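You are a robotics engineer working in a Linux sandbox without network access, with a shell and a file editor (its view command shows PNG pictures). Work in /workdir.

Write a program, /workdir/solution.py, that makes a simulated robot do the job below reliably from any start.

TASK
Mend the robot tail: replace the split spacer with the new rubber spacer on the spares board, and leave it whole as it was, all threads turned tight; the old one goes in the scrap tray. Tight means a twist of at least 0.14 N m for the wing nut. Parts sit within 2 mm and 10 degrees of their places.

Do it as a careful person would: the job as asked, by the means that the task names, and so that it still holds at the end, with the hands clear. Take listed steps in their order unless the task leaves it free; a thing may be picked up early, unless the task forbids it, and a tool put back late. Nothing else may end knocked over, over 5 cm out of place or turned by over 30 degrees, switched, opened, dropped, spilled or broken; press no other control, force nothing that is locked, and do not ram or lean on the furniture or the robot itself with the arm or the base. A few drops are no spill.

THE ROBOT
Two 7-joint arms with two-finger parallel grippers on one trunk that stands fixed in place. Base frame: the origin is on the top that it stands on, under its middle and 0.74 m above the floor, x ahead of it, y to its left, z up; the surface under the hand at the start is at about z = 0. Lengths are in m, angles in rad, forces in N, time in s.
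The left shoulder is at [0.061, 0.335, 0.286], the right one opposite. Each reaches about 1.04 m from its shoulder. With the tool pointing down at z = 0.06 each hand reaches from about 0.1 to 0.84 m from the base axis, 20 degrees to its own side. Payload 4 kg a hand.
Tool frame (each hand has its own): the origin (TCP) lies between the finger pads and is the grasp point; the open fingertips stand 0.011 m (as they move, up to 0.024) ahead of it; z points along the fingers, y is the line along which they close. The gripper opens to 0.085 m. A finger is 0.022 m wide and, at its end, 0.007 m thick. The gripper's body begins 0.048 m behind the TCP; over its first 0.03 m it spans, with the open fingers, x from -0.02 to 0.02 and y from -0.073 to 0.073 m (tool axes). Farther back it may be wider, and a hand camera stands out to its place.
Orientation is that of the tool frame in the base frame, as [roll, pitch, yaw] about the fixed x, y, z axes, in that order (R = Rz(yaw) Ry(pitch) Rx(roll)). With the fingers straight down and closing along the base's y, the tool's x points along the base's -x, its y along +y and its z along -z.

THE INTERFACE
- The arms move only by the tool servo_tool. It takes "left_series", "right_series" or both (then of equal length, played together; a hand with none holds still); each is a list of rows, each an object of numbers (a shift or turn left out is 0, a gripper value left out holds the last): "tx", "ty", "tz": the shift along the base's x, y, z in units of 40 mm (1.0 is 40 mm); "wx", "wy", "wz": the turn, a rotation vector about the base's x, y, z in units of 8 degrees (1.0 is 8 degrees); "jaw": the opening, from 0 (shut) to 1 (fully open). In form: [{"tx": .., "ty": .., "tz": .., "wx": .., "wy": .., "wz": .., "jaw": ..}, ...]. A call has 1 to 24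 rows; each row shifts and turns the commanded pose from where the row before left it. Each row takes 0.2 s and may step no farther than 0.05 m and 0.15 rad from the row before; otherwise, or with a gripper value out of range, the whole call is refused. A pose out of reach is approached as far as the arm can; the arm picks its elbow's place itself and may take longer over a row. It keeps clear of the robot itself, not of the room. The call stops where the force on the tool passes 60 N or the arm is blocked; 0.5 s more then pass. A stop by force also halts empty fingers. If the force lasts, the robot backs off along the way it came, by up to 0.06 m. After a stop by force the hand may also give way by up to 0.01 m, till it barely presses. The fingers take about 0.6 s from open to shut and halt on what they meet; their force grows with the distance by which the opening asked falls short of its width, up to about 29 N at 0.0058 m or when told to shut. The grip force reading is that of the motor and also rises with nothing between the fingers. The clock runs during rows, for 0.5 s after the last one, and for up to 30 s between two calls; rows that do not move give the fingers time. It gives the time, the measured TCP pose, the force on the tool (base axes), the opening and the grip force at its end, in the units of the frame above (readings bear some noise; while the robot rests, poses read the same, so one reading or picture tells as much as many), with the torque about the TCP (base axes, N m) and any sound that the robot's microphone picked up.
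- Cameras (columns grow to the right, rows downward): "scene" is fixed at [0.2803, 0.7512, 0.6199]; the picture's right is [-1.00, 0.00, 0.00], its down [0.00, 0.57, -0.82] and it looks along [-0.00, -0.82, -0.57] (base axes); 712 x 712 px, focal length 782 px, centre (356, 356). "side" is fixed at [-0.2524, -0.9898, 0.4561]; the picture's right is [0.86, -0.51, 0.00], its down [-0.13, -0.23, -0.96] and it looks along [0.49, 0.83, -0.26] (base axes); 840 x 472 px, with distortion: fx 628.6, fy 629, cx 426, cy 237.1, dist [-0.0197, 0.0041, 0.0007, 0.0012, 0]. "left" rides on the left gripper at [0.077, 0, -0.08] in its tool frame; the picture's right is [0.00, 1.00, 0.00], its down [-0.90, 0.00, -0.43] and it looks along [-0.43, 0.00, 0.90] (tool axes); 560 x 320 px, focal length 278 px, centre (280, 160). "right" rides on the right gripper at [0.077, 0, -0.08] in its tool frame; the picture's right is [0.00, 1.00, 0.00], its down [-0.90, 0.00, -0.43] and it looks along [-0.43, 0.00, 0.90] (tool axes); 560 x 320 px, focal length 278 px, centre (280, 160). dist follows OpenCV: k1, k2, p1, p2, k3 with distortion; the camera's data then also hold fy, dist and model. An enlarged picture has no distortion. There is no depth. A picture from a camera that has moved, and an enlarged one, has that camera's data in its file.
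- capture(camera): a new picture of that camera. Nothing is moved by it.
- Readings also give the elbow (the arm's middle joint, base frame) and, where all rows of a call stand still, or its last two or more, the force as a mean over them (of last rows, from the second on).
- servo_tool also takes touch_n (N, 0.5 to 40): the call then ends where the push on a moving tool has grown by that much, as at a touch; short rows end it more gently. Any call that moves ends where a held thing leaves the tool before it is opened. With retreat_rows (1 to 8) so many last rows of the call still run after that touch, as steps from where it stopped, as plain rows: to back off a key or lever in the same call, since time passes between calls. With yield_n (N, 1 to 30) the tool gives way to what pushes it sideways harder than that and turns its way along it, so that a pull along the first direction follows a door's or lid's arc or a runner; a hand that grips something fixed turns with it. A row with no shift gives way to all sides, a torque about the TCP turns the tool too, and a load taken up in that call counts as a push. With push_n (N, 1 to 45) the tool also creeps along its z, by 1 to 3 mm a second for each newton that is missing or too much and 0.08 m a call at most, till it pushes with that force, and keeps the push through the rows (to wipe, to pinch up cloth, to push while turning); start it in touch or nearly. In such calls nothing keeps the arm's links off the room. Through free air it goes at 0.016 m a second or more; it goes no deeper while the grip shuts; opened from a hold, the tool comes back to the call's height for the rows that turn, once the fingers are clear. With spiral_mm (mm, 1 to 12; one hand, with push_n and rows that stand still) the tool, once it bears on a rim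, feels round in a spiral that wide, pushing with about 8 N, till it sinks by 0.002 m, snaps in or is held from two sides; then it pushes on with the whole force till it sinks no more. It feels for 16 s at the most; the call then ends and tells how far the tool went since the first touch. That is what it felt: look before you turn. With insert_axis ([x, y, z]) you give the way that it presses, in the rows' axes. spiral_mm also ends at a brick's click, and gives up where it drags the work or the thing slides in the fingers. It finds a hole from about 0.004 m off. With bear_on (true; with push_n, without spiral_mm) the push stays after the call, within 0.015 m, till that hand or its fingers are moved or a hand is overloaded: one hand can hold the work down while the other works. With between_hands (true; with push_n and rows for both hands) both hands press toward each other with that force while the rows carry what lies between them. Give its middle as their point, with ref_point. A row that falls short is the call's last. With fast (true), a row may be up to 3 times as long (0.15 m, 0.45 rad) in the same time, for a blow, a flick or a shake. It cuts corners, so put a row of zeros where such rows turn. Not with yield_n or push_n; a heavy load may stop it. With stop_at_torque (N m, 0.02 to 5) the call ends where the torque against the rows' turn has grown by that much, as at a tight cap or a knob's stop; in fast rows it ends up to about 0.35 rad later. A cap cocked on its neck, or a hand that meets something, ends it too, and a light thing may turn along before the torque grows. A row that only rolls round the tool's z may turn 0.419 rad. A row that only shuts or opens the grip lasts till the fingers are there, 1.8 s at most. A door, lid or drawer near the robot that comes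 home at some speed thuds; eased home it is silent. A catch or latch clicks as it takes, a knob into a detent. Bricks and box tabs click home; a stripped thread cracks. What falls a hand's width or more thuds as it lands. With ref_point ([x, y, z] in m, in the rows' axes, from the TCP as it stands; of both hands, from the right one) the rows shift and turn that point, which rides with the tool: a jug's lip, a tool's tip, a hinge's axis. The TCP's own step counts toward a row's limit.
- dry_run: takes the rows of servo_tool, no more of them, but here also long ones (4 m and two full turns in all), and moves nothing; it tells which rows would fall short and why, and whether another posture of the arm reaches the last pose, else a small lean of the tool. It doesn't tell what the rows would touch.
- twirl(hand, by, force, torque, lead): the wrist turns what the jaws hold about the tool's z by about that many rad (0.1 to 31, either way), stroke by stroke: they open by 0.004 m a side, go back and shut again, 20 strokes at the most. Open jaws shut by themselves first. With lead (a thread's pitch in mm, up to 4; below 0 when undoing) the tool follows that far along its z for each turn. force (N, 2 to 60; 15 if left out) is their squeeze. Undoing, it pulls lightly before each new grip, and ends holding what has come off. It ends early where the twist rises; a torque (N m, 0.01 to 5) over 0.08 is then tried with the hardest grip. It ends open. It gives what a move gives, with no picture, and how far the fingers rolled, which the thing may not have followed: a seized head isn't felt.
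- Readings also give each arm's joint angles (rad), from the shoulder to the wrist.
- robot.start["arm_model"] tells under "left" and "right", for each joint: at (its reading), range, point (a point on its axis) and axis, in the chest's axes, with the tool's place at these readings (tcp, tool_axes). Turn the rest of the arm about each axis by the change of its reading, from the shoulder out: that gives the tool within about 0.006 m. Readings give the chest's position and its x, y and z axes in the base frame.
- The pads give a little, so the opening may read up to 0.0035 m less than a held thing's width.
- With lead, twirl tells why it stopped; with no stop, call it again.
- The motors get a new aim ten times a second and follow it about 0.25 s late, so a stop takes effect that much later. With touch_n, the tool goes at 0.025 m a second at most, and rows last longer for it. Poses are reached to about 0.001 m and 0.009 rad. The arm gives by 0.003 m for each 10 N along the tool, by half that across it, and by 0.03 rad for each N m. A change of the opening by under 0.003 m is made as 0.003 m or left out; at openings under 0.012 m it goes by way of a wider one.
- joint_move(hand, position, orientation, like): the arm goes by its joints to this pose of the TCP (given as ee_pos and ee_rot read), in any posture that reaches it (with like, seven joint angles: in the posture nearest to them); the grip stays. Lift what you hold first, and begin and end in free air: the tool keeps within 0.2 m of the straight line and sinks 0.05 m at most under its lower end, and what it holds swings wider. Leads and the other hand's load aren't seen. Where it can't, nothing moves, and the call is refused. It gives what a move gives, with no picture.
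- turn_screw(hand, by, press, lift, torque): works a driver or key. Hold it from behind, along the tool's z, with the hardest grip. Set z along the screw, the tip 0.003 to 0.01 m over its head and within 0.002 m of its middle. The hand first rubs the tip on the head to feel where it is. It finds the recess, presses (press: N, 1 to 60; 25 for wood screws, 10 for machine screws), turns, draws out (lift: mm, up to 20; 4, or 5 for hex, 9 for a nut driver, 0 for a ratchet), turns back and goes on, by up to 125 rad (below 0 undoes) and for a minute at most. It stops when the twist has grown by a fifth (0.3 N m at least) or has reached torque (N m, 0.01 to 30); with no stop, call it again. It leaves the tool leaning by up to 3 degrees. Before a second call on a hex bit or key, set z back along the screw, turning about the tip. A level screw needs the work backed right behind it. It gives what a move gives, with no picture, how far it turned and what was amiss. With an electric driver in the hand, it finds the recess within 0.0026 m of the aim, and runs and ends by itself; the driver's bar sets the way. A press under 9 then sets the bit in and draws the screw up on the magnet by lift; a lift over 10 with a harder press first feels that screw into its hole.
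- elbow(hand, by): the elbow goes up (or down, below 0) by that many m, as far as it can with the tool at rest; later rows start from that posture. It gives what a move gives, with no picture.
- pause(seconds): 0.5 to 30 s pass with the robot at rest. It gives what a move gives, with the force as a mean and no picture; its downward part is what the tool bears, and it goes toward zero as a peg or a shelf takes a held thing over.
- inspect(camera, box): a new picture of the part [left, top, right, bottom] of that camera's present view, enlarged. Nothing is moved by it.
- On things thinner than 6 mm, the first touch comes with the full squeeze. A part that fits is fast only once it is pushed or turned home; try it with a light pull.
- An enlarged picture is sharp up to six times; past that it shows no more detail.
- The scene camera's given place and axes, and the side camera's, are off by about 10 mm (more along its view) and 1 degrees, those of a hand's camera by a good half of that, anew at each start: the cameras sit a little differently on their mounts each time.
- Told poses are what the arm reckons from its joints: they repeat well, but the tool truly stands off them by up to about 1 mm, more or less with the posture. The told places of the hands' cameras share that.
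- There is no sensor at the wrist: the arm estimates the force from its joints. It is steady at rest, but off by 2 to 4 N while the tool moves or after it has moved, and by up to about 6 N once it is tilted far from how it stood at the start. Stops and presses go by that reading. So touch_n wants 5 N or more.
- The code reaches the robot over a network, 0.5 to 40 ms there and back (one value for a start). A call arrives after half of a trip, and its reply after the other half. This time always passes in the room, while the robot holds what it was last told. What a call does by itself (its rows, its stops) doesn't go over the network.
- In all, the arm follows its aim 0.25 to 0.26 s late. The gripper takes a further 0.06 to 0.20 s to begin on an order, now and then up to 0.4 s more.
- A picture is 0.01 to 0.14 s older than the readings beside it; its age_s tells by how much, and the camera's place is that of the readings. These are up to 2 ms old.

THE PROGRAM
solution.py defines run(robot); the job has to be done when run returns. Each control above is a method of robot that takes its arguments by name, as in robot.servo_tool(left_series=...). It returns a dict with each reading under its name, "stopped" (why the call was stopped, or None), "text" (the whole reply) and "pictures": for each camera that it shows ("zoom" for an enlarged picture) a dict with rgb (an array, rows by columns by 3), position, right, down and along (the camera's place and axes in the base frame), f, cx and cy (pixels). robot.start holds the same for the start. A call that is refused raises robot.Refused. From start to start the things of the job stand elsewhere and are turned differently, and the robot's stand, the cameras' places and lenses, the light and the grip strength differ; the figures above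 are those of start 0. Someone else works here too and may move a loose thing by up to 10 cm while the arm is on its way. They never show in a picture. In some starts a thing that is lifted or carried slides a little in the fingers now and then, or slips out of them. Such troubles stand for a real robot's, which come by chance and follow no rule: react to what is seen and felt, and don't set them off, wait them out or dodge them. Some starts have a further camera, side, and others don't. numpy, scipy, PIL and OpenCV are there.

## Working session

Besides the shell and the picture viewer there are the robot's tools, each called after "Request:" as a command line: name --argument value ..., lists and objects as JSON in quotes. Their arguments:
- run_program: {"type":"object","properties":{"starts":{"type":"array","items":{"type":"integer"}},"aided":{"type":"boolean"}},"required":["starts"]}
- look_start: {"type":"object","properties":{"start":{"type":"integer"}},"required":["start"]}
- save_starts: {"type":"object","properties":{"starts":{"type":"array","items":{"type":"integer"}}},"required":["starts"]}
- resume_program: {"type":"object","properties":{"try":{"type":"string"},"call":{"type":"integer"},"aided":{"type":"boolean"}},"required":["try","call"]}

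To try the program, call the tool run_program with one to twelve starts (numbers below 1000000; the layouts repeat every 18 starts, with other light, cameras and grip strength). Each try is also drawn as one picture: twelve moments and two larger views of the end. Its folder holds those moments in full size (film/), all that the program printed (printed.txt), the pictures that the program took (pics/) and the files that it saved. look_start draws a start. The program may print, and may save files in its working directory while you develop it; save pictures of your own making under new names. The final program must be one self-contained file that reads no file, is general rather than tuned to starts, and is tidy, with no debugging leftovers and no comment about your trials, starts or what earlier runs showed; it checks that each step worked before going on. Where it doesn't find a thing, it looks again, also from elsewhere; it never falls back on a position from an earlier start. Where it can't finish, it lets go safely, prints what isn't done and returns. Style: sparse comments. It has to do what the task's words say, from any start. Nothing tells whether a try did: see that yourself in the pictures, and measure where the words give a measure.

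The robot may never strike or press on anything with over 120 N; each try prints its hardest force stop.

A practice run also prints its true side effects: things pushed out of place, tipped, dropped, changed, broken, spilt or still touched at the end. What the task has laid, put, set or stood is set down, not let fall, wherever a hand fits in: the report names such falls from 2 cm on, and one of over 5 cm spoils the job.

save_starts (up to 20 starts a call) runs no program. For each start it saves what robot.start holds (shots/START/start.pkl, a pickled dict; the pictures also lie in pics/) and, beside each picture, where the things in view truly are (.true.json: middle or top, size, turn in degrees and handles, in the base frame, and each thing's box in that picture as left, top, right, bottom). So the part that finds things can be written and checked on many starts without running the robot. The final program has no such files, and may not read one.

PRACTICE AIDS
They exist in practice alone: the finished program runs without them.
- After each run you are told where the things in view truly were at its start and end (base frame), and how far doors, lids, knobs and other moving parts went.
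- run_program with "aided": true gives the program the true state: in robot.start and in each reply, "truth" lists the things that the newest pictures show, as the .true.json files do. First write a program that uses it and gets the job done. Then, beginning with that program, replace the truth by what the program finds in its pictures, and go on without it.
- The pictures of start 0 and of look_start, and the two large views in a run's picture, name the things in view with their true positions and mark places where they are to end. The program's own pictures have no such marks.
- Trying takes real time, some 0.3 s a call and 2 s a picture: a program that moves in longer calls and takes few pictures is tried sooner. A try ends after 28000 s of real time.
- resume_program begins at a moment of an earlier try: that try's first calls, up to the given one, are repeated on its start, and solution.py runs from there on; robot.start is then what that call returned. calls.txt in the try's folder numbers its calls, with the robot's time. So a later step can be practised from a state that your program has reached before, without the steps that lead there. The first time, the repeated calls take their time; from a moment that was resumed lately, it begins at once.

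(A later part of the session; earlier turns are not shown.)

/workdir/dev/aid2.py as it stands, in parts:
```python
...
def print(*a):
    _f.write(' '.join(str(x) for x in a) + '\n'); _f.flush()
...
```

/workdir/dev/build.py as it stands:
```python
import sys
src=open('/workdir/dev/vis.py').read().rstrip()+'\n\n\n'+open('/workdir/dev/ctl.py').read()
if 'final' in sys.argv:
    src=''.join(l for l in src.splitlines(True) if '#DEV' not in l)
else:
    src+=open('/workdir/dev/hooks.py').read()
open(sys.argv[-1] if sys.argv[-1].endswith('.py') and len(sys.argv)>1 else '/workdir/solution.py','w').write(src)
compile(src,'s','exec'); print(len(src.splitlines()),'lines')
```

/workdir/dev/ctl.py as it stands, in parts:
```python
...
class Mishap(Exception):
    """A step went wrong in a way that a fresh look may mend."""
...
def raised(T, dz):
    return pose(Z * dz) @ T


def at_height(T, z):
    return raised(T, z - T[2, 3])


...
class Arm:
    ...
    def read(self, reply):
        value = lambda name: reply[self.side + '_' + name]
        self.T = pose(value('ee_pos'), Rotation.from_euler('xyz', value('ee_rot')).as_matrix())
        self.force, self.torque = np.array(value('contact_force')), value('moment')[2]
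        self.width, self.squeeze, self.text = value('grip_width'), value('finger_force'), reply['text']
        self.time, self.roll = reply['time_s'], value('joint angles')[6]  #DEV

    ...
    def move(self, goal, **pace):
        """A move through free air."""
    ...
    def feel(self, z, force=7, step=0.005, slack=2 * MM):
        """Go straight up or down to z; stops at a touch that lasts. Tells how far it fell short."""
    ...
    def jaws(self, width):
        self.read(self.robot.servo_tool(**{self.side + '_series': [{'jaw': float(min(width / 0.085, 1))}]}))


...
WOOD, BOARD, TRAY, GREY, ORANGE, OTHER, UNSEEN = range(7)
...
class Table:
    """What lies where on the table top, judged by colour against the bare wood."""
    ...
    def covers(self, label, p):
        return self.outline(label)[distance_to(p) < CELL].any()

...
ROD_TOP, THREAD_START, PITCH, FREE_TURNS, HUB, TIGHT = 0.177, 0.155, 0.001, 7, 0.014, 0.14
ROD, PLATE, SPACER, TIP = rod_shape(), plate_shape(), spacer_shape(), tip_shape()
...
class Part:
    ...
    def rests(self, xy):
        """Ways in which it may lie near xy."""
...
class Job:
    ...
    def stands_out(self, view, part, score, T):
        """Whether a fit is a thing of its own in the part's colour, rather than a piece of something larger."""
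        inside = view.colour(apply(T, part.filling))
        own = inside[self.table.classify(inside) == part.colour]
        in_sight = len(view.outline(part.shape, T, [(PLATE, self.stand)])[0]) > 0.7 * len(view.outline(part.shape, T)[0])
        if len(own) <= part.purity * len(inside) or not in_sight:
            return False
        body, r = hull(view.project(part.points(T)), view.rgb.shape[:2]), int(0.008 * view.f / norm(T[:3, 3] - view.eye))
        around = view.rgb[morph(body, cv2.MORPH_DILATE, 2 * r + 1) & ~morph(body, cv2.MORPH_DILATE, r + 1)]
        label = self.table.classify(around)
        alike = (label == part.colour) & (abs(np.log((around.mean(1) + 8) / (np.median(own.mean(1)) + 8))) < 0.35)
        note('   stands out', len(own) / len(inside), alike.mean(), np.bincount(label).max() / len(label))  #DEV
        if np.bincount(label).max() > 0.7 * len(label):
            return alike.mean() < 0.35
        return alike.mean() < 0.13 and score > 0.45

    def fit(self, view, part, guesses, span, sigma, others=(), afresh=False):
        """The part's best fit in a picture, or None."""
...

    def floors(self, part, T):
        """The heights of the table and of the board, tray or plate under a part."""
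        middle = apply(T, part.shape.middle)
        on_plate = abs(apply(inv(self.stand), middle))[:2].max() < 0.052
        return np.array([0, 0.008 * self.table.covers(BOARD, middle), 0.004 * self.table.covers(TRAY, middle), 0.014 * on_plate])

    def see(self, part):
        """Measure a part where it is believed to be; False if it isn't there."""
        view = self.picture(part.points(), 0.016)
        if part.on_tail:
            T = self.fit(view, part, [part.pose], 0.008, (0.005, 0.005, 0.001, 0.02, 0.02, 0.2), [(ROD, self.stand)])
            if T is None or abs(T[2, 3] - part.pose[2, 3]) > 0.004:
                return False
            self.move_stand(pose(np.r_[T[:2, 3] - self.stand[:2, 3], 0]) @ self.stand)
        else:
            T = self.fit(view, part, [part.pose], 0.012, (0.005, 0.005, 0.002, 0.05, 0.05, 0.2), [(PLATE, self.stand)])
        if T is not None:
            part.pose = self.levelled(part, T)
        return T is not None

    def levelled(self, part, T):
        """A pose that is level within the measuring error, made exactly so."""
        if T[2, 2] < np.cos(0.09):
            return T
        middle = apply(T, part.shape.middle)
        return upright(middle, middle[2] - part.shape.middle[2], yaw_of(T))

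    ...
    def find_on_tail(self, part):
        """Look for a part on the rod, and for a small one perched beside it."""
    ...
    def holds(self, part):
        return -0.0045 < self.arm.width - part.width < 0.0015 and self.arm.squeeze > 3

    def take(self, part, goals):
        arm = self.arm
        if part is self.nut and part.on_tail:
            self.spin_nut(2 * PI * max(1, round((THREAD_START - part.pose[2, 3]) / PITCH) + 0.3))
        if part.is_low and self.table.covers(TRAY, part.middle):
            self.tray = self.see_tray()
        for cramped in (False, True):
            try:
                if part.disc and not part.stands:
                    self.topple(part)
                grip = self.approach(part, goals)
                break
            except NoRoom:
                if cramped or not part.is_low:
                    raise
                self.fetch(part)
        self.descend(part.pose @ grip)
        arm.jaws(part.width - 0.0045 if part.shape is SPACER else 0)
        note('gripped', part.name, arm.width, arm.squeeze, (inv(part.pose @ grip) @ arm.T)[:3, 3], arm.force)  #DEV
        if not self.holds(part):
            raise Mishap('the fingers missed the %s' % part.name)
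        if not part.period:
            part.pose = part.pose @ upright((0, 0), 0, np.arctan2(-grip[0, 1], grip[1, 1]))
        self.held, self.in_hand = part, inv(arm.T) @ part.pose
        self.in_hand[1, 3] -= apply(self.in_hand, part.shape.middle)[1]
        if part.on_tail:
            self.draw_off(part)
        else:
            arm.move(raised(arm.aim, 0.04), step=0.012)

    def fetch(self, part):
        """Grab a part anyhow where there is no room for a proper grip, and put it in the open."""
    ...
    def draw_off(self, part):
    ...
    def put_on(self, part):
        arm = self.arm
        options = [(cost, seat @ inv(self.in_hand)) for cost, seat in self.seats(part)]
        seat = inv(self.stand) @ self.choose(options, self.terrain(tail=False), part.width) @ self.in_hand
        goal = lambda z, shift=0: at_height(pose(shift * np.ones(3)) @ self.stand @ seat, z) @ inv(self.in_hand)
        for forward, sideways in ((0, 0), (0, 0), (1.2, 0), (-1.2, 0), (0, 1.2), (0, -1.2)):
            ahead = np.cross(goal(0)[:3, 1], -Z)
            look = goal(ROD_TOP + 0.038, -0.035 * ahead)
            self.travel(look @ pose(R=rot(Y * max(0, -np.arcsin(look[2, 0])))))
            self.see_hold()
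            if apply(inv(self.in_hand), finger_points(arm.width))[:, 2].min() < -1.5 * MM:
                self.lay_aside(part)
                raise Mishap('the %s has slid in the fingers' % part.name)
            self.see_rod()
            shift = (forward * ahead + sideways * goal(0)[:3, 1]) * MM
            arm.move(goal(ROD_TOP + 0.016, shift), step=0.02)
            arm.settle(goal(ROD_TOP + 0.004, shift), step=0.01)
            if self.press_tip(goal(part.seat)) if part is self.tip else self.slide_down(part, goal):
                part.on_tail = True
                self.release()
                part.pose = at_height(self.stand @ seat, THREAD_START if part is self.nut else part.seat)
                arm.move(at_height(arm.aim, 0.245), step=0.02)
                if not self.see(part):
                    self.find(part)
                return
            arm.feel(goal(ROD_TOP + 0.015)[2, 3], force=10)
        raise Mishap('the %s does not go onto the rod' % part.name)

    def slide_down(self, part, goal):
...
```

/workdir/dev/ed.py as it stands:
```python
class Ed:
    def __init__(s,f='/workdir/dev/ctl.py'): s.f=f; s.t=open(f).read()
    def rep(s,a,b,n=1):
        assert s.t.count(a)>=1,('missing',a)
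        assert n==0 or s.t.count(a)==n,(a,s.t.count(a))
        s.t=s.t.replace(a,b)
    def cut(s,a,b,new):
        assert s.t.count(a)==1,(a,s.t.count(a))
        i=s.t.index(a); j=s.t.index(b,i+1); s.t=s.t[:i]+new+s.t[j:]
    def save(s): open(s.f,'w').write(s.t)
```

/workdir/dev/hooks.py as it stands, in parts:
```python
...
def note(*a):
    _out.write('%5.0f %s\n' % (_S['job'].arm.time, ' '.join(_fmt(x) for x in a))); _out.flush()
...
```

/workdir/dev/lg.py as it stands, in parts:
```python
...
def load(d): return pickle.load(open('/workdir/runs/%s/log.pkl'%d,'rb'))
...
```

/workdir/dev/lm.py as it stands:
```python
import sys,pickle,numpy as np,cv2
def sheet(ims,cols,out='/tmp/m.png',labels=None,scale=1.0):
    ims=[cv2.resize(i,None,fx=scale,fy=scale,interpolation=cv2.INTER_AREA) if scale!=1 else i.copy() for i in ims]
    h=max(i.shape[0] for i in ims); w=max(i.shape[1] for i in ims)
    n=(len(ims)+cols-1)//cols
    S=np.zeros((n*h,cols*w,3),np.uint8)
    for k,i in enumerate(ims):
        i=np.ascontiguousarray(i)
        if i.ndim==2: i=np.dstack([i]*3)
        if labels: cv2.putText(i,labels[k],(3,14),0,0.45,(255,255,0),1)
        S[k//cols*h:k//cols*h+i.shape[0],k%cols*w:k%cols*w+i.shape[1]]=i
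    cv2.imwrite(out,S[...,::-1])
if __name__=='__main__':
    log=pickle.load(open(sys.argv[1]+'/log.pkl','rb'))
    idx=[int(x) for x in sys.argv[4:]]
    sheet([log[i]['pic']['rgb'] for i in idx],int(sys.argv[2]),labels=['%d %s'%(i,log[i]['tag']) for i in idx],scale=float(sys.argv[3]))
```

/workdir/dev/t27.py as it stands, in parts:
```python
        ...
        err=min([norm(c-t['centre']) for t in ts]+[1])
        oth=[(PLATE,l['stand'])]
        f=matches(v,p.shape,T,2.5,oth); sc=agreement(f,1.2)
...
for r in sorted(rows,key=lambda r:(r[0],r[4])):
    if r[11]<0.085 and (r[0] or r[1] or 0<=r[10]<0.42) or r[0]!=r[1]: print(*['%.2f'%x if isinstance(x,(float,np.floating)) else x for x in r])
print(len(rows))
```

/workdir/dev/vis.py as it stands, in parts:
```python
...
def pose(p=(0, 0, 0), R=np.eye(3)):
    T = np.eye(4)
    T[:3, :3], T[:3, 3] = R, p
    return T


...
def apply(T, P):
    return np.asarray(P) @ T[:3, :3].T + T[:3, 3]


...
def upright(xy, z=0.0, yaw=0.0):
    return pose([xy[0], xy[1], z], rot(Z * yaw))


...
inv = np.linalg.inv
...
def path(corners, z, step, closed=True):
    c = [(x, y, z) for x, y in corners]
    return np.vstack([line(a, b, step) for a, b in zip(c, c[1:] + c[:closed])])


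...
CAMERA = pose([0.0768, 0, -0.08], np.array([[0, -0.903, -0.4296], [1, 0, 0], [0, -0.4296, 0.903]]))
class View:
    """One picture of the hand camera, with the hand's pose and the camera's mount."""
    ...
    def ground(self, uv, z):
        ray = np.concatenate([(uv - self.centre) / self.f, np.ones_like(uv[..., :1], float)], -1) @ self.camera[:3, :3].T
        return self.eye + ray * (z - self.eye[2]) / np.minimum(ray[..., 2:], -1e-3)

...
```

View /tmp/m.png

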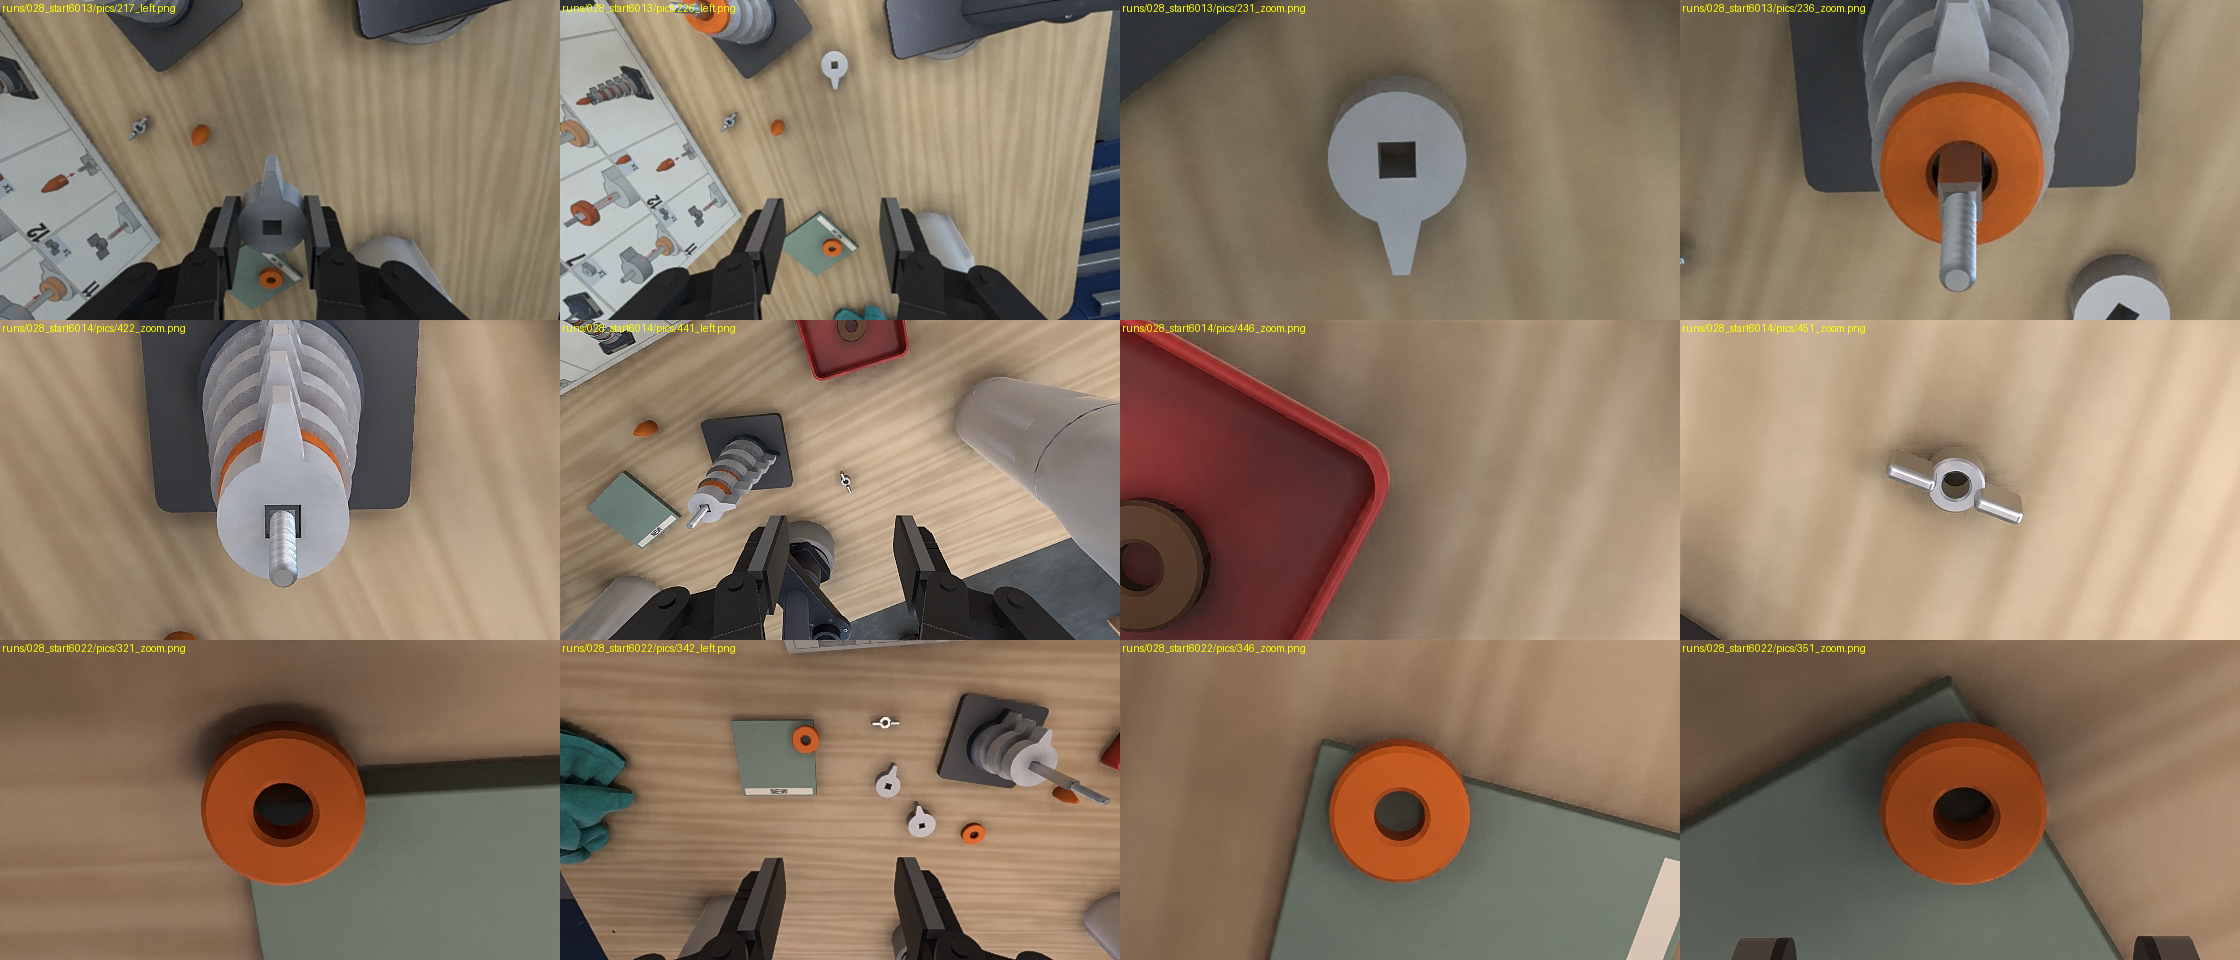

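```bash
cd /workdir; python3 - <<'E'
import sys; sys.path.insert(0,'dev')
from ed import Ed
e=Ed()
e.rep("""        return -0.0045 < self.arm.width - part.width < 0.0015 and self.arm.squeeze > 3
""","""        return -0.0045 < self.arm.width - part.width < 0.0015 and self.arm.squeeze > 3

    def check_hold(self):
        if not self.holds(self.held):
            raise Mishap('the %s has left the fingers' % self.held.name)
""")
e.rep("""            self.draw_off(part)
        else:
            arm.move(raised(arm.aim, 0.04), step=0.012)
""","""            self.draw_off(part)
        else:
            arm.move(raised(arm.aim, 0.04), step=0.012)
        self.check_hold()
""")
e.rep("""            arm.feel(goal(ROD_TOP + 0.015)[2, 3], force=10)
""","""            arm.feel(goal(ROD_TOP + 0.015)[2, 3], force=10)
            self.check_hold()
""")
e.rep("""                part.pose = self.levelled(part, T)
                return
        raise Mishap('the %s is not to be found' % part.name)
""","""                part.pose = self.levelled(part, T)
                return
        if part.pose is None or not self.find_on_tail(part):
            raise Mishap('the %s is not to be found' % part.name)
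""")
e.rep("""        if np.bincount(label).max() > 0.7 * len(label):
            return alike.mean() < 0.35
""","""        ground = np.bincount(label).argmax()
        if (label == ground).mean() > 0.7 and (ground in (WOOD, BOARD, TRAY) or self.over_plate(part, T)):
            return alike.mean() < 0.35
""")
e.rep("""    def floors(self, part, T):
        \"\"\"The heights of the table and of the board, tray or plate under a part.\"\"\"
        middle = apply(T, part.shape.middle)
        on_plate = abs(apply(inv(self.stand), middle))[:2].max() < 0.052
        return np.array([0, 0.008 * self.table.covers(BOARD, middle), 0.004 * self.table.covers(TRAY, middle), 0.014 * on_plate])
""","""    def over_plate(self, part, T):
        return abs(apply(inv(self.stand) @ T, part.shape.middle))[:2].max() < 0.052

    def floors(self, part, T):
        \"\"\"The heights of the table and of the board, tray or plate under a part.\"\"\"
        middle = apply(T, part.shape.middle)
        return np.array([0, 0.008 * self.table.covers(BOARD, middle), 0.004 * self.table.covers(TRAY, middle), 0.014 * self.over_plate(part, T)])
""")
e.save()
E
cat dev/lg.py; python3 dev/build.py; cd dev; sed -i 's/^    L=pickle.load(open(d+.\/log.pkl.,.rb.))$/    L=pickle.load(open(d+"\/log.pkl","rb"))/' t27.py; grep -n "j.stand" t27.py || sed -i 's/^        oth=\[(PLATE,l\[.stand.\])\]/        j.stand=l["stand"]; oth=[(PLATE,l["stand"])]/' t27.py; time python3 t27.py 2>&1 | tail -60
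```

```text
import os,pickle,sys,time,glob
os.chdir('/tmp'); sys.path.insert(0,'/workdir'); sys.path.insert(0,'/workdir/dev')
from solution import *
import solution as S
from lm import sheet
def view(l):
    v=View.__new__(View); v.hand=l['hand']; v.rgb=np.float32(l['rgb']); v.f=l['f']; v.centre=l['centre']; v.size=np.array(v.rgb.shape[1::-1]); v.width=l['width']; v.slopes={}; v.set_mount(l['mount']); return v
def load(d): return pickle.load(open('/workdir/runs/%s/log.pkl'%d,'rb'))
def draw(v,*items):
    im=np.uint8(v.rgb).copy()
    for it in items:
        for u in v.outline(*it)[1]: im[int(round(u[1])),int(round(u[0]))]=(0,255,0)
    return im
1737 lines
25:        last=[]; ok=j.stands_out(v,p,sc,T)
Traceback (most recent call last):
ValueError: not enough values to unpack (expected 2, got 0)

During handling of the above exception, another exception occurred:

Traceback (most recent call last):
  File "/workdir/dev/t27.py", line 25, in <module>
    last=[]; ok=j.stands_out(v,p,sc,T)
                ~~~~~~~~~~~~^^^^^^^^^^
  File "/workdir/solution.py", line 962, in stands_out
    in_sight = len(view.outline(part.shape, T, [(PLATE, self.stand)])[0]) > 0.7 * len(view.outline(part.shape, T)[0])
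                   ~~~~~~~~~~~~^^^^^^^^^^^^^^^^^^^^^^^^^^^^^^^^^^^^^^
  File "/workdir/solution.py", line 234, in outline
    keep &= ~other.hides(apply(inv(place), W), apply(inv(place), self.eye))
                               ~~~^^^^^^^
numpy.linalg.LinAlgError: 0-dimensional array given. Array must be at least two-dimensional
real	0m1.391s
user	0m0.661s
sys	0m0.306s
```

```bash
cd /workdir/dev; python3 - <<'E'
s=open('t27.py').read()
s=s.replace("        oth=[(PLATE,l['stand'])]","        j.stand=l['stand']; oth=[(PLATE,l['stand'])]")
s=s.replace("    if r[11]<0.085 and (r[0] or r[1] or 0<=r[10]<0.42) or r[0]!=r[1]:","    if r[0]!=r[1]:")
open('t27.py','w').write(s)
E
time python3 t27.py 2>&1 | tail -40
cat > t28.py <<'E'
from lg import *
import json
class R:
    start=pickle.load(open('/workdir/shots/0/start.pkl','rb')); Refused=KeyError
j=Job(R); S.note=lambda *a: print(*a); S.sketch=lambda *a: None; S.truth=lambda *a: ''
def V(n):
    d='/workdir/runs/028_start6017/pics/'+n
    p=json.load(open(d+'.json')); p['rgb']=cv2.imread(d+'.png')[...,::-1]
    axes=np.array([p[k] for k in('right','down','along')]).T
    H=pose(p['position'],axes)@inv(CAMERA)
    return View(p,H[:3,3],CAMERA,0.05)
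j.table=Table([V('008_left'),V('012_left')]); j.stand=upright((0.27,-0.021),0,np.radians(-114))
v=V('854_zoom'); p=v.ground(np.array([280.,160]),0.01); print(p)
print(j.fit(v,j.nut,j.nut.rests(p),0.02,(0.005,0.005,0.003,0.1,0.1,0.2),[(PLATE,j.stand)],afresh=True))
E
python3 t28.py
```

```text
False True 024_start3004 340 top segment 0.58 1.00 225 1.18 1.28 0.02 0.08 91
False True 023_start2006 449 wing nut 0.42 1.00 269 0.87 1.04 0.00 0.17 1
False True 024_start2006 761 wing nut 0.46 1.00 209 1.13 1.15 0.16 0.23 92
False True 027_start2013 1278 wing nut 0.51 1.00 210 0.78 1.17 0.00 0.19 90
True False 024_start3001 554 top segment 0.46 1.00 191 1.01 1.05 0.19 0.11 90
True False 027_start2011 570 wing nut 0.41 1.00 249 1.03 1.44 0.00 0.16 90
323
[ 0.04621322 -0.01993224  0.01      ]
fit wing nut False 0.28089147003685394 0.0 [ 0.02227385 -0.00271248  0.0106358 ] [ 37.55575935 -23.96054034] 58.240586385122825 
None
real	0m43.902s
user	0m35.964s
sys	0m2.311s
```

```bash
cd /workdir; grep -A1 -E "^ *570 fit" runs/027_start2011/out.txt | cut -c1-200; ls runs/027_start2011 | grep -E "t570"
```

```text
  570 fit wing nut True 0.4675 0 [0.1546,-0.1708,0.007] [35.1712,-45.2302] 37.89 err [0.0,0.5,-0.0] yaw 39.0 tilt 90
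  570    stands out 0.7698 0 0.6853
sk_057_t570_wingnut.jpg
```

```bash
cd /workdir; cat >> dev/hooks.py <<'E'
_draw = Job.draw_off; _done = set()
def _draw2(j, part):
    if not 7000 <= _START < 7010 or part.name in _done: return _draw(j, part)
    _done.add(part.name); note('=== LEFT BEHIND', part.name)
    j.arm.jaws(part.width + 0.012); j.arm.move(at_height(j.arm.aim, 0.235), step=0.02)
    j.arm.jaws(part.width - 0.0045 if part.shape is SPACER else 0); part.on_tail = False
Job.draw_off = _draw2
E
python3 dev/build.py
```

```text
1744 lines
```

Request:
run_program --starts '[7001,7004,1011,1012,2012,2014,3010,3012,4011]' --aided true

```text
start 7001: the program ran to its end; ended at 1178 s after 823 calls; force stops 0; side effects: none; picture: runs/031_start7001/film.png
truly, at the start (base frame, m): tail stand middle [0.333, 0.057, 0.088], turned -71.0 degrees; tail segment middle [0.335, 0.051, 0.036], turned -71.0 degrees; rubber spacer middle [0.333, 0.057, 0.049], turned -71.0 degrees; tail segment middle [0.335, 0.051, 0.062], turned -71.0 degrees; rubber spacer middle [0.333, 0.057, 0.075], turned -71.0 degrees; tail segment middle [0.335, 0.051, 0.088], turned -71.0 degrees; rubber spacer middle [0.39, 0.317, 0.013], turned -120.0 degrees; tail segment middle [0.335, 0.051, 0.113], turned -71.0 degrees; rubber spacer middle [0.333, 0.057, 0.126], turned -71.0 degrees; tail segment middle [0.335, 0.051, 0.139], turned -71.0 degrees; wing nut middle [0.333, 0.057, 0.157], turned -71.0 degrees; tail tip middle [0.333, 0.057, 0.184], turned -71.0 degrees; split spacer middle [0.333, 0.057, 0.101], turned -71.0 degrees; tail leaflet middle [0.585, 0.03, 0.133], turned -90.0 degrees; spares board middle [0.373, 0.278, 0.004], turned -86.0 degrees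; scrap tray middle [0.3, -0.151, 0.015], turned -91.0 degrees
truly, at the end (base frame, m): tail stand middle [0.332, 0.054, 0.088], turned -85.0 degrees; tail segment middle [0.333, 0.047, 0.036], turned -85.0 degrees; rubber spacer middle [0.332, 0.054, 0.049], turned -85.0 degrees; tail segment middle [0.333, 0.047, 0.062], turned -85.0 degrees; rubber spacer middle [0.332, 0.054, 0.075], turned -85.0 degrees; tail segment middle [0.333, 0.047, 0.088], turned -85.0 degrees; rubber spacer middle [0.332, 0.053, 0.101], turned 169.0 degrees; tail segment middle [0.333, 0.048, 0.114], turned -85.0 degrees; rubber spacer middle [0.332, 0.054, 0.127], turned -116.0 degrees; tail segment middle [0.333, 0.047, 0.14], turned -86.0 degrees; wing nut middle [0.332, 0.054, 0.155], turned 115.0 degrees; tail tip middle [0.332, 0.054, 0.183], turned -72.0 degrees; split spacer middle [0.3, -0.151, 0.009], turned -46.0 degrees; scrap tray top [0.3, -0.151, 0.004], turned -91.0 degrees; tail leaflet middle [0.585, 0.03, 0.133], turned -90.0 degrees; scrap tray middle [0.3, -0.151, 0.015], turned -91.0 degrees

start 7004: the program ran to its end; ended at 1268 s after 907 calls; force stops 0; side effects: none; picture: runs/031_start7004/film.png
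truly, at the start (base frame, m): tail stand middle [0.174, -0.026, 0.088], turned -115.0 degrees; tail segment middle [0.171, -0.032, 0.036], turned -115.0 degrees; rubber spacer middle [0.174, -0.026, 0.049], turned -115.0 degrees; tail segment middle [0.171, -0.032, 0.062], turned -115.0 degrees; rubber spacer middle [0.174, -0.026, 0.075], turned -115.0 degrees; tail segment middle [0.171, -0.032, 0.088], turned -115.0 degrees; rubber spacer middle [0.214, 0.223, 0.013], turned 104.0 degrees; tail segment middle [0.171, -0.032, 0.113], turned -115.0 degrees; rubber spacer middle [0.174, -0.026, 0.126], turned -115.0 degrees; tail segment middle [0.172, -0.032, 0.139], turned -115.0 degrees; wing nut middle [0.174, -0.026, 0.157], turned -115.0 degrees; tail tip middle [0.174, -0.026, 0.184], turned -115.0 degrees; split spacer middle [0.174, -0.026, 0.101], turned -115.0 degrees; scrap tray top [0.239, -0.222, 0.004], turned -104.0 degrees; tail leaflet middle [0.442, 0.02, 0.133], turned -96.0 degrees; spares board middle [0.188, 0.191, 0.004], turned -82.0 degrees
truly, at the end (base frame, m): tail stand middle [0.175, -0.027, 0.088], turned -121.0 degrees; tail segment middle [0.172, -0.032, 0.036], turned -121.0 degrees; rubber spacer middle [0.175, -0.026, 0.049], turned -121.0 degrees; tail segment middle [0.172, -0.032, 0.062], turned -121.0 degrees; rubber spacer middle [0.175, -0.026, 0.075], turned -121.0 degrees; tail segment middle [0.172, -0.032, 0.088], turned -121.0 degrees; rubber spacer middle [0.175, -0.027, 0.101], turned 28.0 degrees; tail segment middle [0.171, -0.032, 0.114], turned -121.0 degrees; rubber spacer middle [0.175, -0.027, 0.127], turned -166.0 degrees; tail segment middle [0.171, -0.033, 0.14], turned -122.0 degrees; wing nut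 middle [0.175, -0.027, 0.155], turned 108.0 degrees; tail tip middle [0.175, -0.027, 0.183], turned -136.0 degrees; split spacer middle [0.238, -0.221, 0.009], turned -59.0 degrees; scrap tray top [0.239, -0.222, 0.004], turned -104.0 degrees; tail leaflet middle [0.442, 0.02, 0.133], turned -96.0 degrees; scrap tray middle [0.239, -0.222, 0.015], turned -104.0 degrees

start 1011: the program ran to its end; ended at 277 s after 252 calls; force stops 0; side effects: none; picture: runs/031_start1011/film.png
truly, at the start (base frame, m): tail stand middle [0.213, -0.012, 0.088], turned -54.0 degrees; tail segment middle [0.217, -0.018, 0.036], turned -54.0 degrees; rubber spacer middle [0.213, -0.012, 0.049], turned -54.0 degrees; tail segment middle [0.217, -0.018, 0.062], turned -54.0 degrees; rubber spacer middle [0.213, -0.012, 0.075], turned -54.0 degrees; tail segment middle [0.217, -0.018, 0.088], turned -54.0 degrees; rubber spacer middle [0.254, 0.266, 0.01], turned -6.0 degrees; tail segment middle [0.217, -0.018, 0.113], turned -54.0 degrees; rubber spacer middle [0.213, -0.012, 0.126], turned -54.0 degrees; tail segment middle [0.217, -0.018, 0.139], turned -54.0 degrees; wing nut middle [0.213, -0.012, 0.157], turned -54.0 degrees; tail tip middle [0.213, -0.012, 0.184], turned -54.0 degrees; split spacer middle [0.213, -0.012, 0.101], turned -54.0 degrees; tail leaflet middle [0.501, 0.092, 0.133], turned -96.0 degrees; scrap tray middle [0.253, -0.201, 0.015], turned -108.0 degrees; spares board middle [0.297, 0.31, 0.004], turned -61.0 degrees
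truly, at the end (base frame, m): tail stand middle [0.213, -0.012, 0.088], turned -54.0 degrees; tail segment middle [0.217, -0.018, 0.036], turned -54.0 degrees; rubber spacer middle [0.213, -0.012, 0.049], turned -54.0 degrees; tail segment middle [0.217, -0.018, 0.062], turned -54.0 degrees; rubber spacer middle [0.213, -0.012, 0.075], turned -54.0 degrees; tail segment middle [0.217, -0.018, 0.088], turned -54.0 degrees; rubber spacer middle [0.254, 0.266, 0.01], turned -6.0 degrees; tail segment middle [0.217, -0.018, 0.113], turned -54.0 degrees; rubber spacer middle [0.213, -0.012, 0.126], turned -54.0 degrees; tail segment middle [0.217, -0.018, 0.139], turned -54.0 degrees; wing nut middle [0.213, -0.012, 0.157], turned -54.0 degrees; tail tip middle [-0.006, -0.212, 0.017], turned -124.0 degrees; split spacer middle [0.213, -0.012, 0.101], turned -54.0 degrees; scrap tray top [0.253, -0.201, 0.004], turned -108.0 degrees; scrap tray middle [0.253, -0.201, 0.015], turned -108.0 degrees; tail leaflet middle [0.501, 0.092, 0.133], turned -96.0 degrees
Stopped: the tip is not to be found. Not done: drop; drop; drop; drop; drop.

start 1012: the program ran to its end; ended at 429 s after 359 calls; force stops 0; side effects: none; picture: runs/031_start1012/film.png
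truly, at the start (base frame, m): tail stand middle [0.205, -0.075, 0.088], turned 180.0 degrees; tail segment middle [0.198, -0.075, 0.036], turned 180.0 degrees; rubber spacer middle [0.205, -0.075, 0.049], turned 180.0 degrees; tail segment middle [0.198, -0.075, 0.062], turned 180.0 degrees; rubber spacer middle [0.205, -0.075, 0.075], turned 180.0 degrees; tail segment middle [0.198, -0.075, 0.088], turned 180.0 degrees; rubber spacer middle [0.208, 0.138, 0.013], turned 30.0 degrees; tail segment middle [0.198, -0.075, 0.113], turned 180.0 degrees; rubber spacer middle [0.205, -0.075, 0.126], turned 180.0 degrees; tail segment middle [0.198, -0.075, 0.139], turned 180.0 degrees; wing nut middle [0.205, -0.075, 0.157], turned 180.0 degrees; tail tip middle [0.205, -0.075, 0.184], turned 180.0 degrees; split spacer middle [0.205, -0.075, 0.101], turned 180.0 degrees; scrap tray top [0.214, -0.354, 0.004], turned -114.0 degrees; tail leaflet middle [0.434, -0.121, 0.133], turned -93.0 degrees; scrap tray middle [0.214, -0.354, 0.015], turned -114.0 degrees
truly, at the end (base frame, m): tail stand middle [0.205, -0.075, 0.088], turned 180.0 degrees; tail segment middle [0.198, -0.075, 0.036], turned 180.0 degrees; rubber spacer middle [0.205, -0.075, 0.049], turned 180.0 degrees; tail segment middle [0.198, -0.075, 0.062], turned 180.0 degrees; rubber spacer middle [0.205, -0.075, 0.075], turned 180.0 degrees; tail segment middle [0.198, -0.075, 0.088], turned 180.0 degrees; rubber spacer middle [0.208, 0.138, 0.013], turned 30.0 degrees; tail segment middle [0.198, -0.075, 0.113], turned 180.0 degrees; rubber spacer middle [0.205, -0.075, 0.126], turned 180.0 degrees; tail segment middle [0.198, -0.075, 0.139], turned 180.0 degrees; wing nut middle [0.205, -0.075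, 0.157], turned 180.0 degrees; tail tip middle [0.244, -0.07, 0.023], turned -171.0 degrees; split spacer middle [0.205, -0.075, 0.101], turned 180.0 degrees; scrap tray top [0.214, -0.354, 0.004], turned -114.0 degrees; spares board middle [0.255, 0.163, 0.004], turned -84.0 degrees; tail leaflet middle [0.434, -0.121, 0.133], turned -93.0 degrees
Stopped: no clear pose is in reach. Not done: drop; drop; drop; drop; drop.

start 2012: the program ran to its end; ended at 722 s after 507 calls; force stops 0; side effects: none; picture: runs/031_start2012/film.png
truly, at the start (base frame, m): tail stand middle [0.354, 0.008, 0.088], turned -152.0 degrees; tail segment middle [0.349, 0.005, 0.036], turned -152.0 degrees; rubber spacer middle [0.354, 0.008, 0.049], turned -152.0 degrees; tail segment middle [0.349, 0.005, 0.062], turned -152.0 degrees; rubber spacer middle [0.354, 0.008, 0.075], turned -152.0 degrees; tail segment middle [0.349, 0.005, 0.088], turned -152.0 degrees; rubber spacer middle [0.315, 0.329, 0.011], turned 52.0 degrees; tail segment middle [0.349, 0.005, 0.113], turned -152.0 degrees; rubber spacer middle [0.354, 0.008, 0.126], turned -152.0 degrees; tail segment middle [0.349, 0.004, 0.139], turned -152.0 degrees; wing nut middle [0.354, 0.008, 0.157], turned -152.0 degrees; tail tip middle [0.354, 0.008, 0.184], turned -152.0 degrees; split spacer middle [0.354, 0.008, 0.101], turned -152.0 degrees; scrap tray top [0.323, -0.197, 0.004], turned -69.0 degrees; tail leaflet middle [0.565, -0.02, 0.133], turned -93.0 degrees; scrap tray middle [0.323, -0.197, 0.015], turned -69.0 degrees
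truly, at the end (base frame, m): tail stand middle [0.355, 0.008, 0.088], turned -152.0 degrees; tail segment middle [0.349, 0.005, 0.036], turned -152.0 degrees; rubber spacer middle [0.355, 0.008, 0.049], turned -152.0 degrees; tail segment middle [0.349, 0.005, 0.062], turned -152.0 degrees; rubber spacer middle [0.355, 0.008, 0.075], turned -152.0 degrees; tail segment middle [0.349, 0.005, 0.088], turned -152.0 degrees; rubber spacer middle [0.315, 0.329, 0.011], turned 52.0 degrees; tail segment middle [0.349, 0.005, 0.113], turned -152.0 degrees; rubber spacer middle [0.355, 0.008, 0.126], turned -152.0 degrees; tail segment middle [0.349, 0.004, 0.139], turned -152.0 degrees; wing nut middle [0.157, 0.028, 0.006], turned 9.0 degrees; tail tip middle [0.224, -0.026, 0.017], turned -156.0 degrees; split spacer middle [0.355, 0.008, 0.101], turned -152.0 degrees; scrap tray middle [0.323, -0.197, 0.015], turned -69.0 degrees; spares board middle [0.35, 0.271, 0.004], turned -106.0 degrees
Stopped: the fingers missed the wing nut. Not done: drop; drop; drop; drop.

start 2014: the program ran to its end; ended at 1151 s after 876 calls; force stops 1, the hardest at 69 N; side effects: none; picture: runs/031_start2014/film.png
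truly, at the start (base frame, m): tail stand middle [0.283, -0.094, 0.088], turned -74.0 degrees; tail segment middle [0.284, -0.1, 0.036], turned -74.0 degrees; rubber spacer middle [0.283, -0.094, 0.049], turned -74.0 degrees; tail segment middle [0.284, -0.1, 0.062], turned -74.0 degrees; rubber spacer middle [0.283, -0.094, 0.075], turned -74.0 degrees; tail segment middle [0.284, -0.1, 0.088], turned -74.0 degrees; rubber spacer middle [0.227, 0.181, 0.013], turned 173.0 degrees; tail segment middle [0.284, -0.1, 0.113], turned -74.0 degrees; rubber spacer middle [0.283, -0.094, 0.126], turned -74.0 degrees; tail segment middle [0.285, -0.101, 0.139], turned -74.0 degrees; wing nut middle [0.283, -0.094, 0.157], turned -74.0 degrees; tail tip middle [0.283, -0.094, 0.184], turned -74.0 degrees; split spacer middle [0.283, -0.094, 0.101], turned -74.0 degrees; scrap tray top [0.273, -0.315, 0.004], turned -124.0 degrees; tail leaflet middle [0.483, -0.078, 0.133], turned -91.0 degrees; scrap tray middle [0.273, -0.315, 0.015], turned -124.0 degrees
truly, at the end (base frame, m): tail stand middle [0.283, -0.094, 0.088], turned -74.0 degrees; tail segment middle [0.284, -0.1, 0.036], turned -74.0 degrees; rubber spacer middle [0.282, -0.094, 0.049], turned -74.0 degrees; tail segment middle [0.284, -0.1, 0.062], turned -74.0 degrees; rubber spacer middle [0.282, -0.094, 0.075], turned -74.0 degrees; tail segment middle [0.284, -0.1, 0.088], turned -74.0 degrees; rubber spacer middle [0.225, 0.183, 0.013], turned 172.0 degrees; tail segment middle [0.284, -0.1, 0.113], turned -74.0 degrees; rubber spacer middle [0.282, -0.094, 0.126], turned -74.0 degrees; tail segment middle [0.284, -0.1, 0.139], turned -74.0 degrees; wing nut middle [0.38, -0.099, 0.008], turned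 -92.0 degrees; tail tip middle [0.176, -0.177, 0.017], turned -75.0 degrees; split spacer middle [0.282, -0.094, 0.101], turned -74.0 degrees; scrap tray top [0.273, -0.315, 0.004], turned -124.0 degrees; tail leaflet middle [0.483, -0.078, 0.133], turned -91.0 degrees; scrap tray middle [0.273, -0.315, 0.015], turned -124.0 degrees
Stopped: the wing nut is not to be found. Not done: drop; drop.

start 3010: the program ran to its end; ended at 721 s after 1237 calls; force stops 0; side effects: none; picture: runs/031_start3010/film.png
truly, at the start (base frame, m): tail stand middle [0.205, -0.075, 0.088], turned 180.0 degrees; tail segment middle [0.198, -0.075, 0.036], turned 180.0 degrees; rubber spacer middle [0.205, -0.075, 0.049], turned 180.0 degrees; tail segment middle [0.198, -0.075, 0.062], turned 180.0 degrees; rubber spacer middle [0.205, -0.075, 0.075], turned 180.0 degrees; tail segment middle [0.198, -0.075, 0.088], turned 180.0 degrees; rubber spacer middle [0.208, 0.138, 0.013], turned 30.0 degrees; tail segment middle [0.198, -0.075, 0.113], turned 180.0 degrees; rubber spacer middle [0.205, -0.075, 0.126], turned 180.0 degrees; tail segment middle [0.198, -0.075, 0.139], turned 180.0 degrees; wing nut middle [0.205, -0.075, 0.157], turned 180.0 degrees; tail tip middle [0.205, -0.075, 0.184], turned 180.0 degrees; split spacer middle [0.205, -0.075, 0.101], turned 180.0 degrees; scrap tray top [0.214, -0.354, 0.004], turned -114.0 degrees; tail leaflet middle [0.434, -0.121, 0.133], turned -93.0 degrees; scrap tray middle [0.214, -0.354, 0.015], turned -114.0 degrees
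truly, at the end (base frame, m): tail stand middle [0.205, -0.075, 0.088], turned -180.0 degrees; tail segment middle [0.198, -0.075, 0.036], turned -180.0 degrees; rubber spacer middle [0.205, -0.075, 0.049], turned -180.0 degrees; tail segment middle [0.198, -0.075, 0.062], turned -180.0 degrees; rubber spacer middle [0.205, -0.075, 0.075], turned -180.0 degrees; tail segment middle [0.198, -0.075, 0.088], turned -180.0 degrees; rubber spacer middle [0.208, 0.138, 0.013], turned 30.0 degrees; tail segment middle [0.198, -0.075, 0.114], turned -180.0 degrees; rubber spacer middle [0.205, -0.075, 0.127], turned -179.0 degrees; tail segment middle [0.124, -0.42, 0.008], turned 7.0 degrees; wing nut middle [0.253, 0.051, 0.008], turned -89.0 degrees; tail tip middle [0.256, -0.2, 0.017], turned -180.0 degrees; split spacer middle [0.205, -0.075, 0.101], turned -180.0 degrees; scrap tray top [0.236, -0.366, 0.004], turned -120.0 degrees; scrap tray middle [0.236, -0.366, 0.015], turned -120.0 degrees; tail leaflet middle [0.434, -0.121, 0.133], turned -93.0 degrees
Stopped: no clear pose is in reach. Not done: drop; drop; drop.

start 3012: the program ran to its end; ended at 958 s after 826 calls; force stops 0; side effects: none; picture: runs/031_start3012/film.png
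truly, at the start (base frame, m): tail stand middle [0.283, -0.132, 0.088], turned -84.0 degrees; tail segment middle [0.284, -0.138, 0.036], turned -84.0 degrees; rubber spacer middle [0.283, -0.132, 0.049], turned -84.0 degrees; tail segment middle [0.284, -0.138, 0.062], turned -84.0 degrees; rubber spacer middle [0.283, -0.132, 0.075], turned -84.0 degrees; tail segment middle [0.284, -0.138, 0.088], turned -84.0 degrees; rubber spacer middle [0.324, 0.198, 0.013], turned 162.0 degrees; tail segment middle [0.284, -0.138, 0.113], turned -84.0 degrees; rubber spacer middle [0.283, -0.132, 0.126], turned -84.0 degrees; tail segment middle [0.284, -0.138, 0.139], turned -84.0 degrees; wing nut middle [0.283, -0.132, 0.157], turned -84.0 degrees; tail tip middle [0.283, -0.132, 0.184], turned -84.0 degrees; split spacer middle [0.283, -0.132, 0.101], turned -84.0 degrees; scrap tray top [0.294, -0.354, 0.004], turned -107.0 degrees; tail leaflet middle [0.481, -0.105, 0.133], turned -86.0 degrees; scrap tray middle [0.294, -0.354, 0.015], turned -107.0 degrees
truly, at the end (base frame, m): tail stand middle [0.283, -0.132, 0.088], turned -84.0 degrees; tail segment middle [0.284, -0.138, 0.036], turned -84.0 degrees; rubber spacer middle [0.283, -0.132, 0.049], turned -84.0 degrees; tail segment middle [0.284, -0.138, 0.062], turned -84.0 degrees; rubber spacer middle [0.283, -0.132, 0.075], turned -84.0 degrees; tail segment middle [0.284, -0.138, 0.088], turned -84.0 degrees; rubber spacer middle [0.324, 0.198, 0.013], turned 162.0 degrees; tail segment middle [0.284, -0.138, 0.114], turned -84.0 degrees; rubber spacer middle [0.283, -0.132, 0.127], turned -85.0 degrees; tail segment middle [0.375, -0.307, 0.008], turned 43.0 degrees; wing nut middle [0.281, 0.004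, 0.008], turned 46.0 degrees; tail tip middle [0.168, -0.06, 0.017], turned -90.0 degrees; split spacer middle [0.283, -0.132, 0.101], turned -84.0 degrees; scrap tray top [0.294, -0.355, 0.004], turned -107.0 degrees; tail leaflet middle [0.508, -0.102, 0.133], turned -93.0 degrees; scrap tray middle [0.294, -0.355, 0.015], turned -107.0 degrees
Stopped: the top segment is not to be found. Not done: drop; drop.

start 4011: the program ran to its end; ended at 239 s after 161 calls; force stops 0; side effects: none; picture: runs/031_start4011/film.png
truly, at the start (base frame, m): tail stand middle [0.417, -0.102, 0.088], turned -148.0 degrees; tail segment middle [0.412, -0.106, 0.036], turned -148.0 degrees; rubber spacer middle [0.417, -0.102, 0.049], turned -148.0 degrees; tail segment middle [0.412, -0.106, 0.062], turned -148.0 degrees; rubber spacer middle [0.417, -0.102, 0.075], turned -148.0 degrees; tail segment middle [0.412, -0.106, 0.088], turned -148.0 degrees; rubber spacer middle [0.414, 0.175, 0.01], turned 161.0 degrees; tail segment middle [0.412, -0.106, 0.113], turned -148.0 degrees; rubber spacer middle [0.417, -0.102, 0.126], turned -148.0 degrees; tail segment middle [0.412, -0.106, 0.139], turned -148.0 degrees; wing nut middle [0.417, -0.102, 0.157], turned -148.0 degrees; tail tip middle [0.417, -0.102, 0.184], turned -148.0 degrees; split spacer middle [0.417, -0.102, 0.101], turned -148.0 degrees; scrap tray top [0.422, -0.298, 0.004], turned -122.0 degrees; tail leaflet middle [0.611, 0.001, 0.133], turned -90.0 degrees; scrap tray middle [0.422, -0.298, 0.015], turned -122.0 degrees
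truly, at the end (base frame, m): tail stand middle [0.417, -0.102, 0.088], turned -148.0 degrees; tail segment middle [0.412, -0.106, 0.036], turned -148.0 degrees; rubber spacer middle [0.417, -0.102, 0.049], turned -148.0 degrees; tail segment middle [0.412, -0.106, 0.062], turned -148.0 degrees; rubber spacer middle [0.417, -0.102, 0.075], turned -148.0 degrees; tail segment middle [0.412, -0.106, 0.088], turned -148.0 degrees; rubber spacer middle [0.498, -0.082, 0.005], turned -166.0 degrees; tail segment middle [0.412, -0.106, 0.113], turned -148.0 degrees; rubber spacer middle [0.417, -0.102, 0.126], turned -148.0 degrees; tail segment middle [0.412, -0.106, 0.139], turned -148.0 degrees; wing nut middle [0.417, -0.102, 0.157], turned -148.0 degrees; tail tip middle [0.417, -0.102, 0.184], turned -148.0 degrees; split spacer middle [0.417, -0.102, 0.101], turned -148.0 degrees; scrap tray top [0.422, -0.298, 0.004], turned -122.0 degrees; tail leaflet middle [0.64, 0.0, 0.133], turned -86.0 degrees; scrap tray middle [0.422, -0.298, 0.015], turned -122.0 degrees
Stopped: something is under the fingers. Not done: drop; drop; drop; drop; drop; drop; drop; drop.
```

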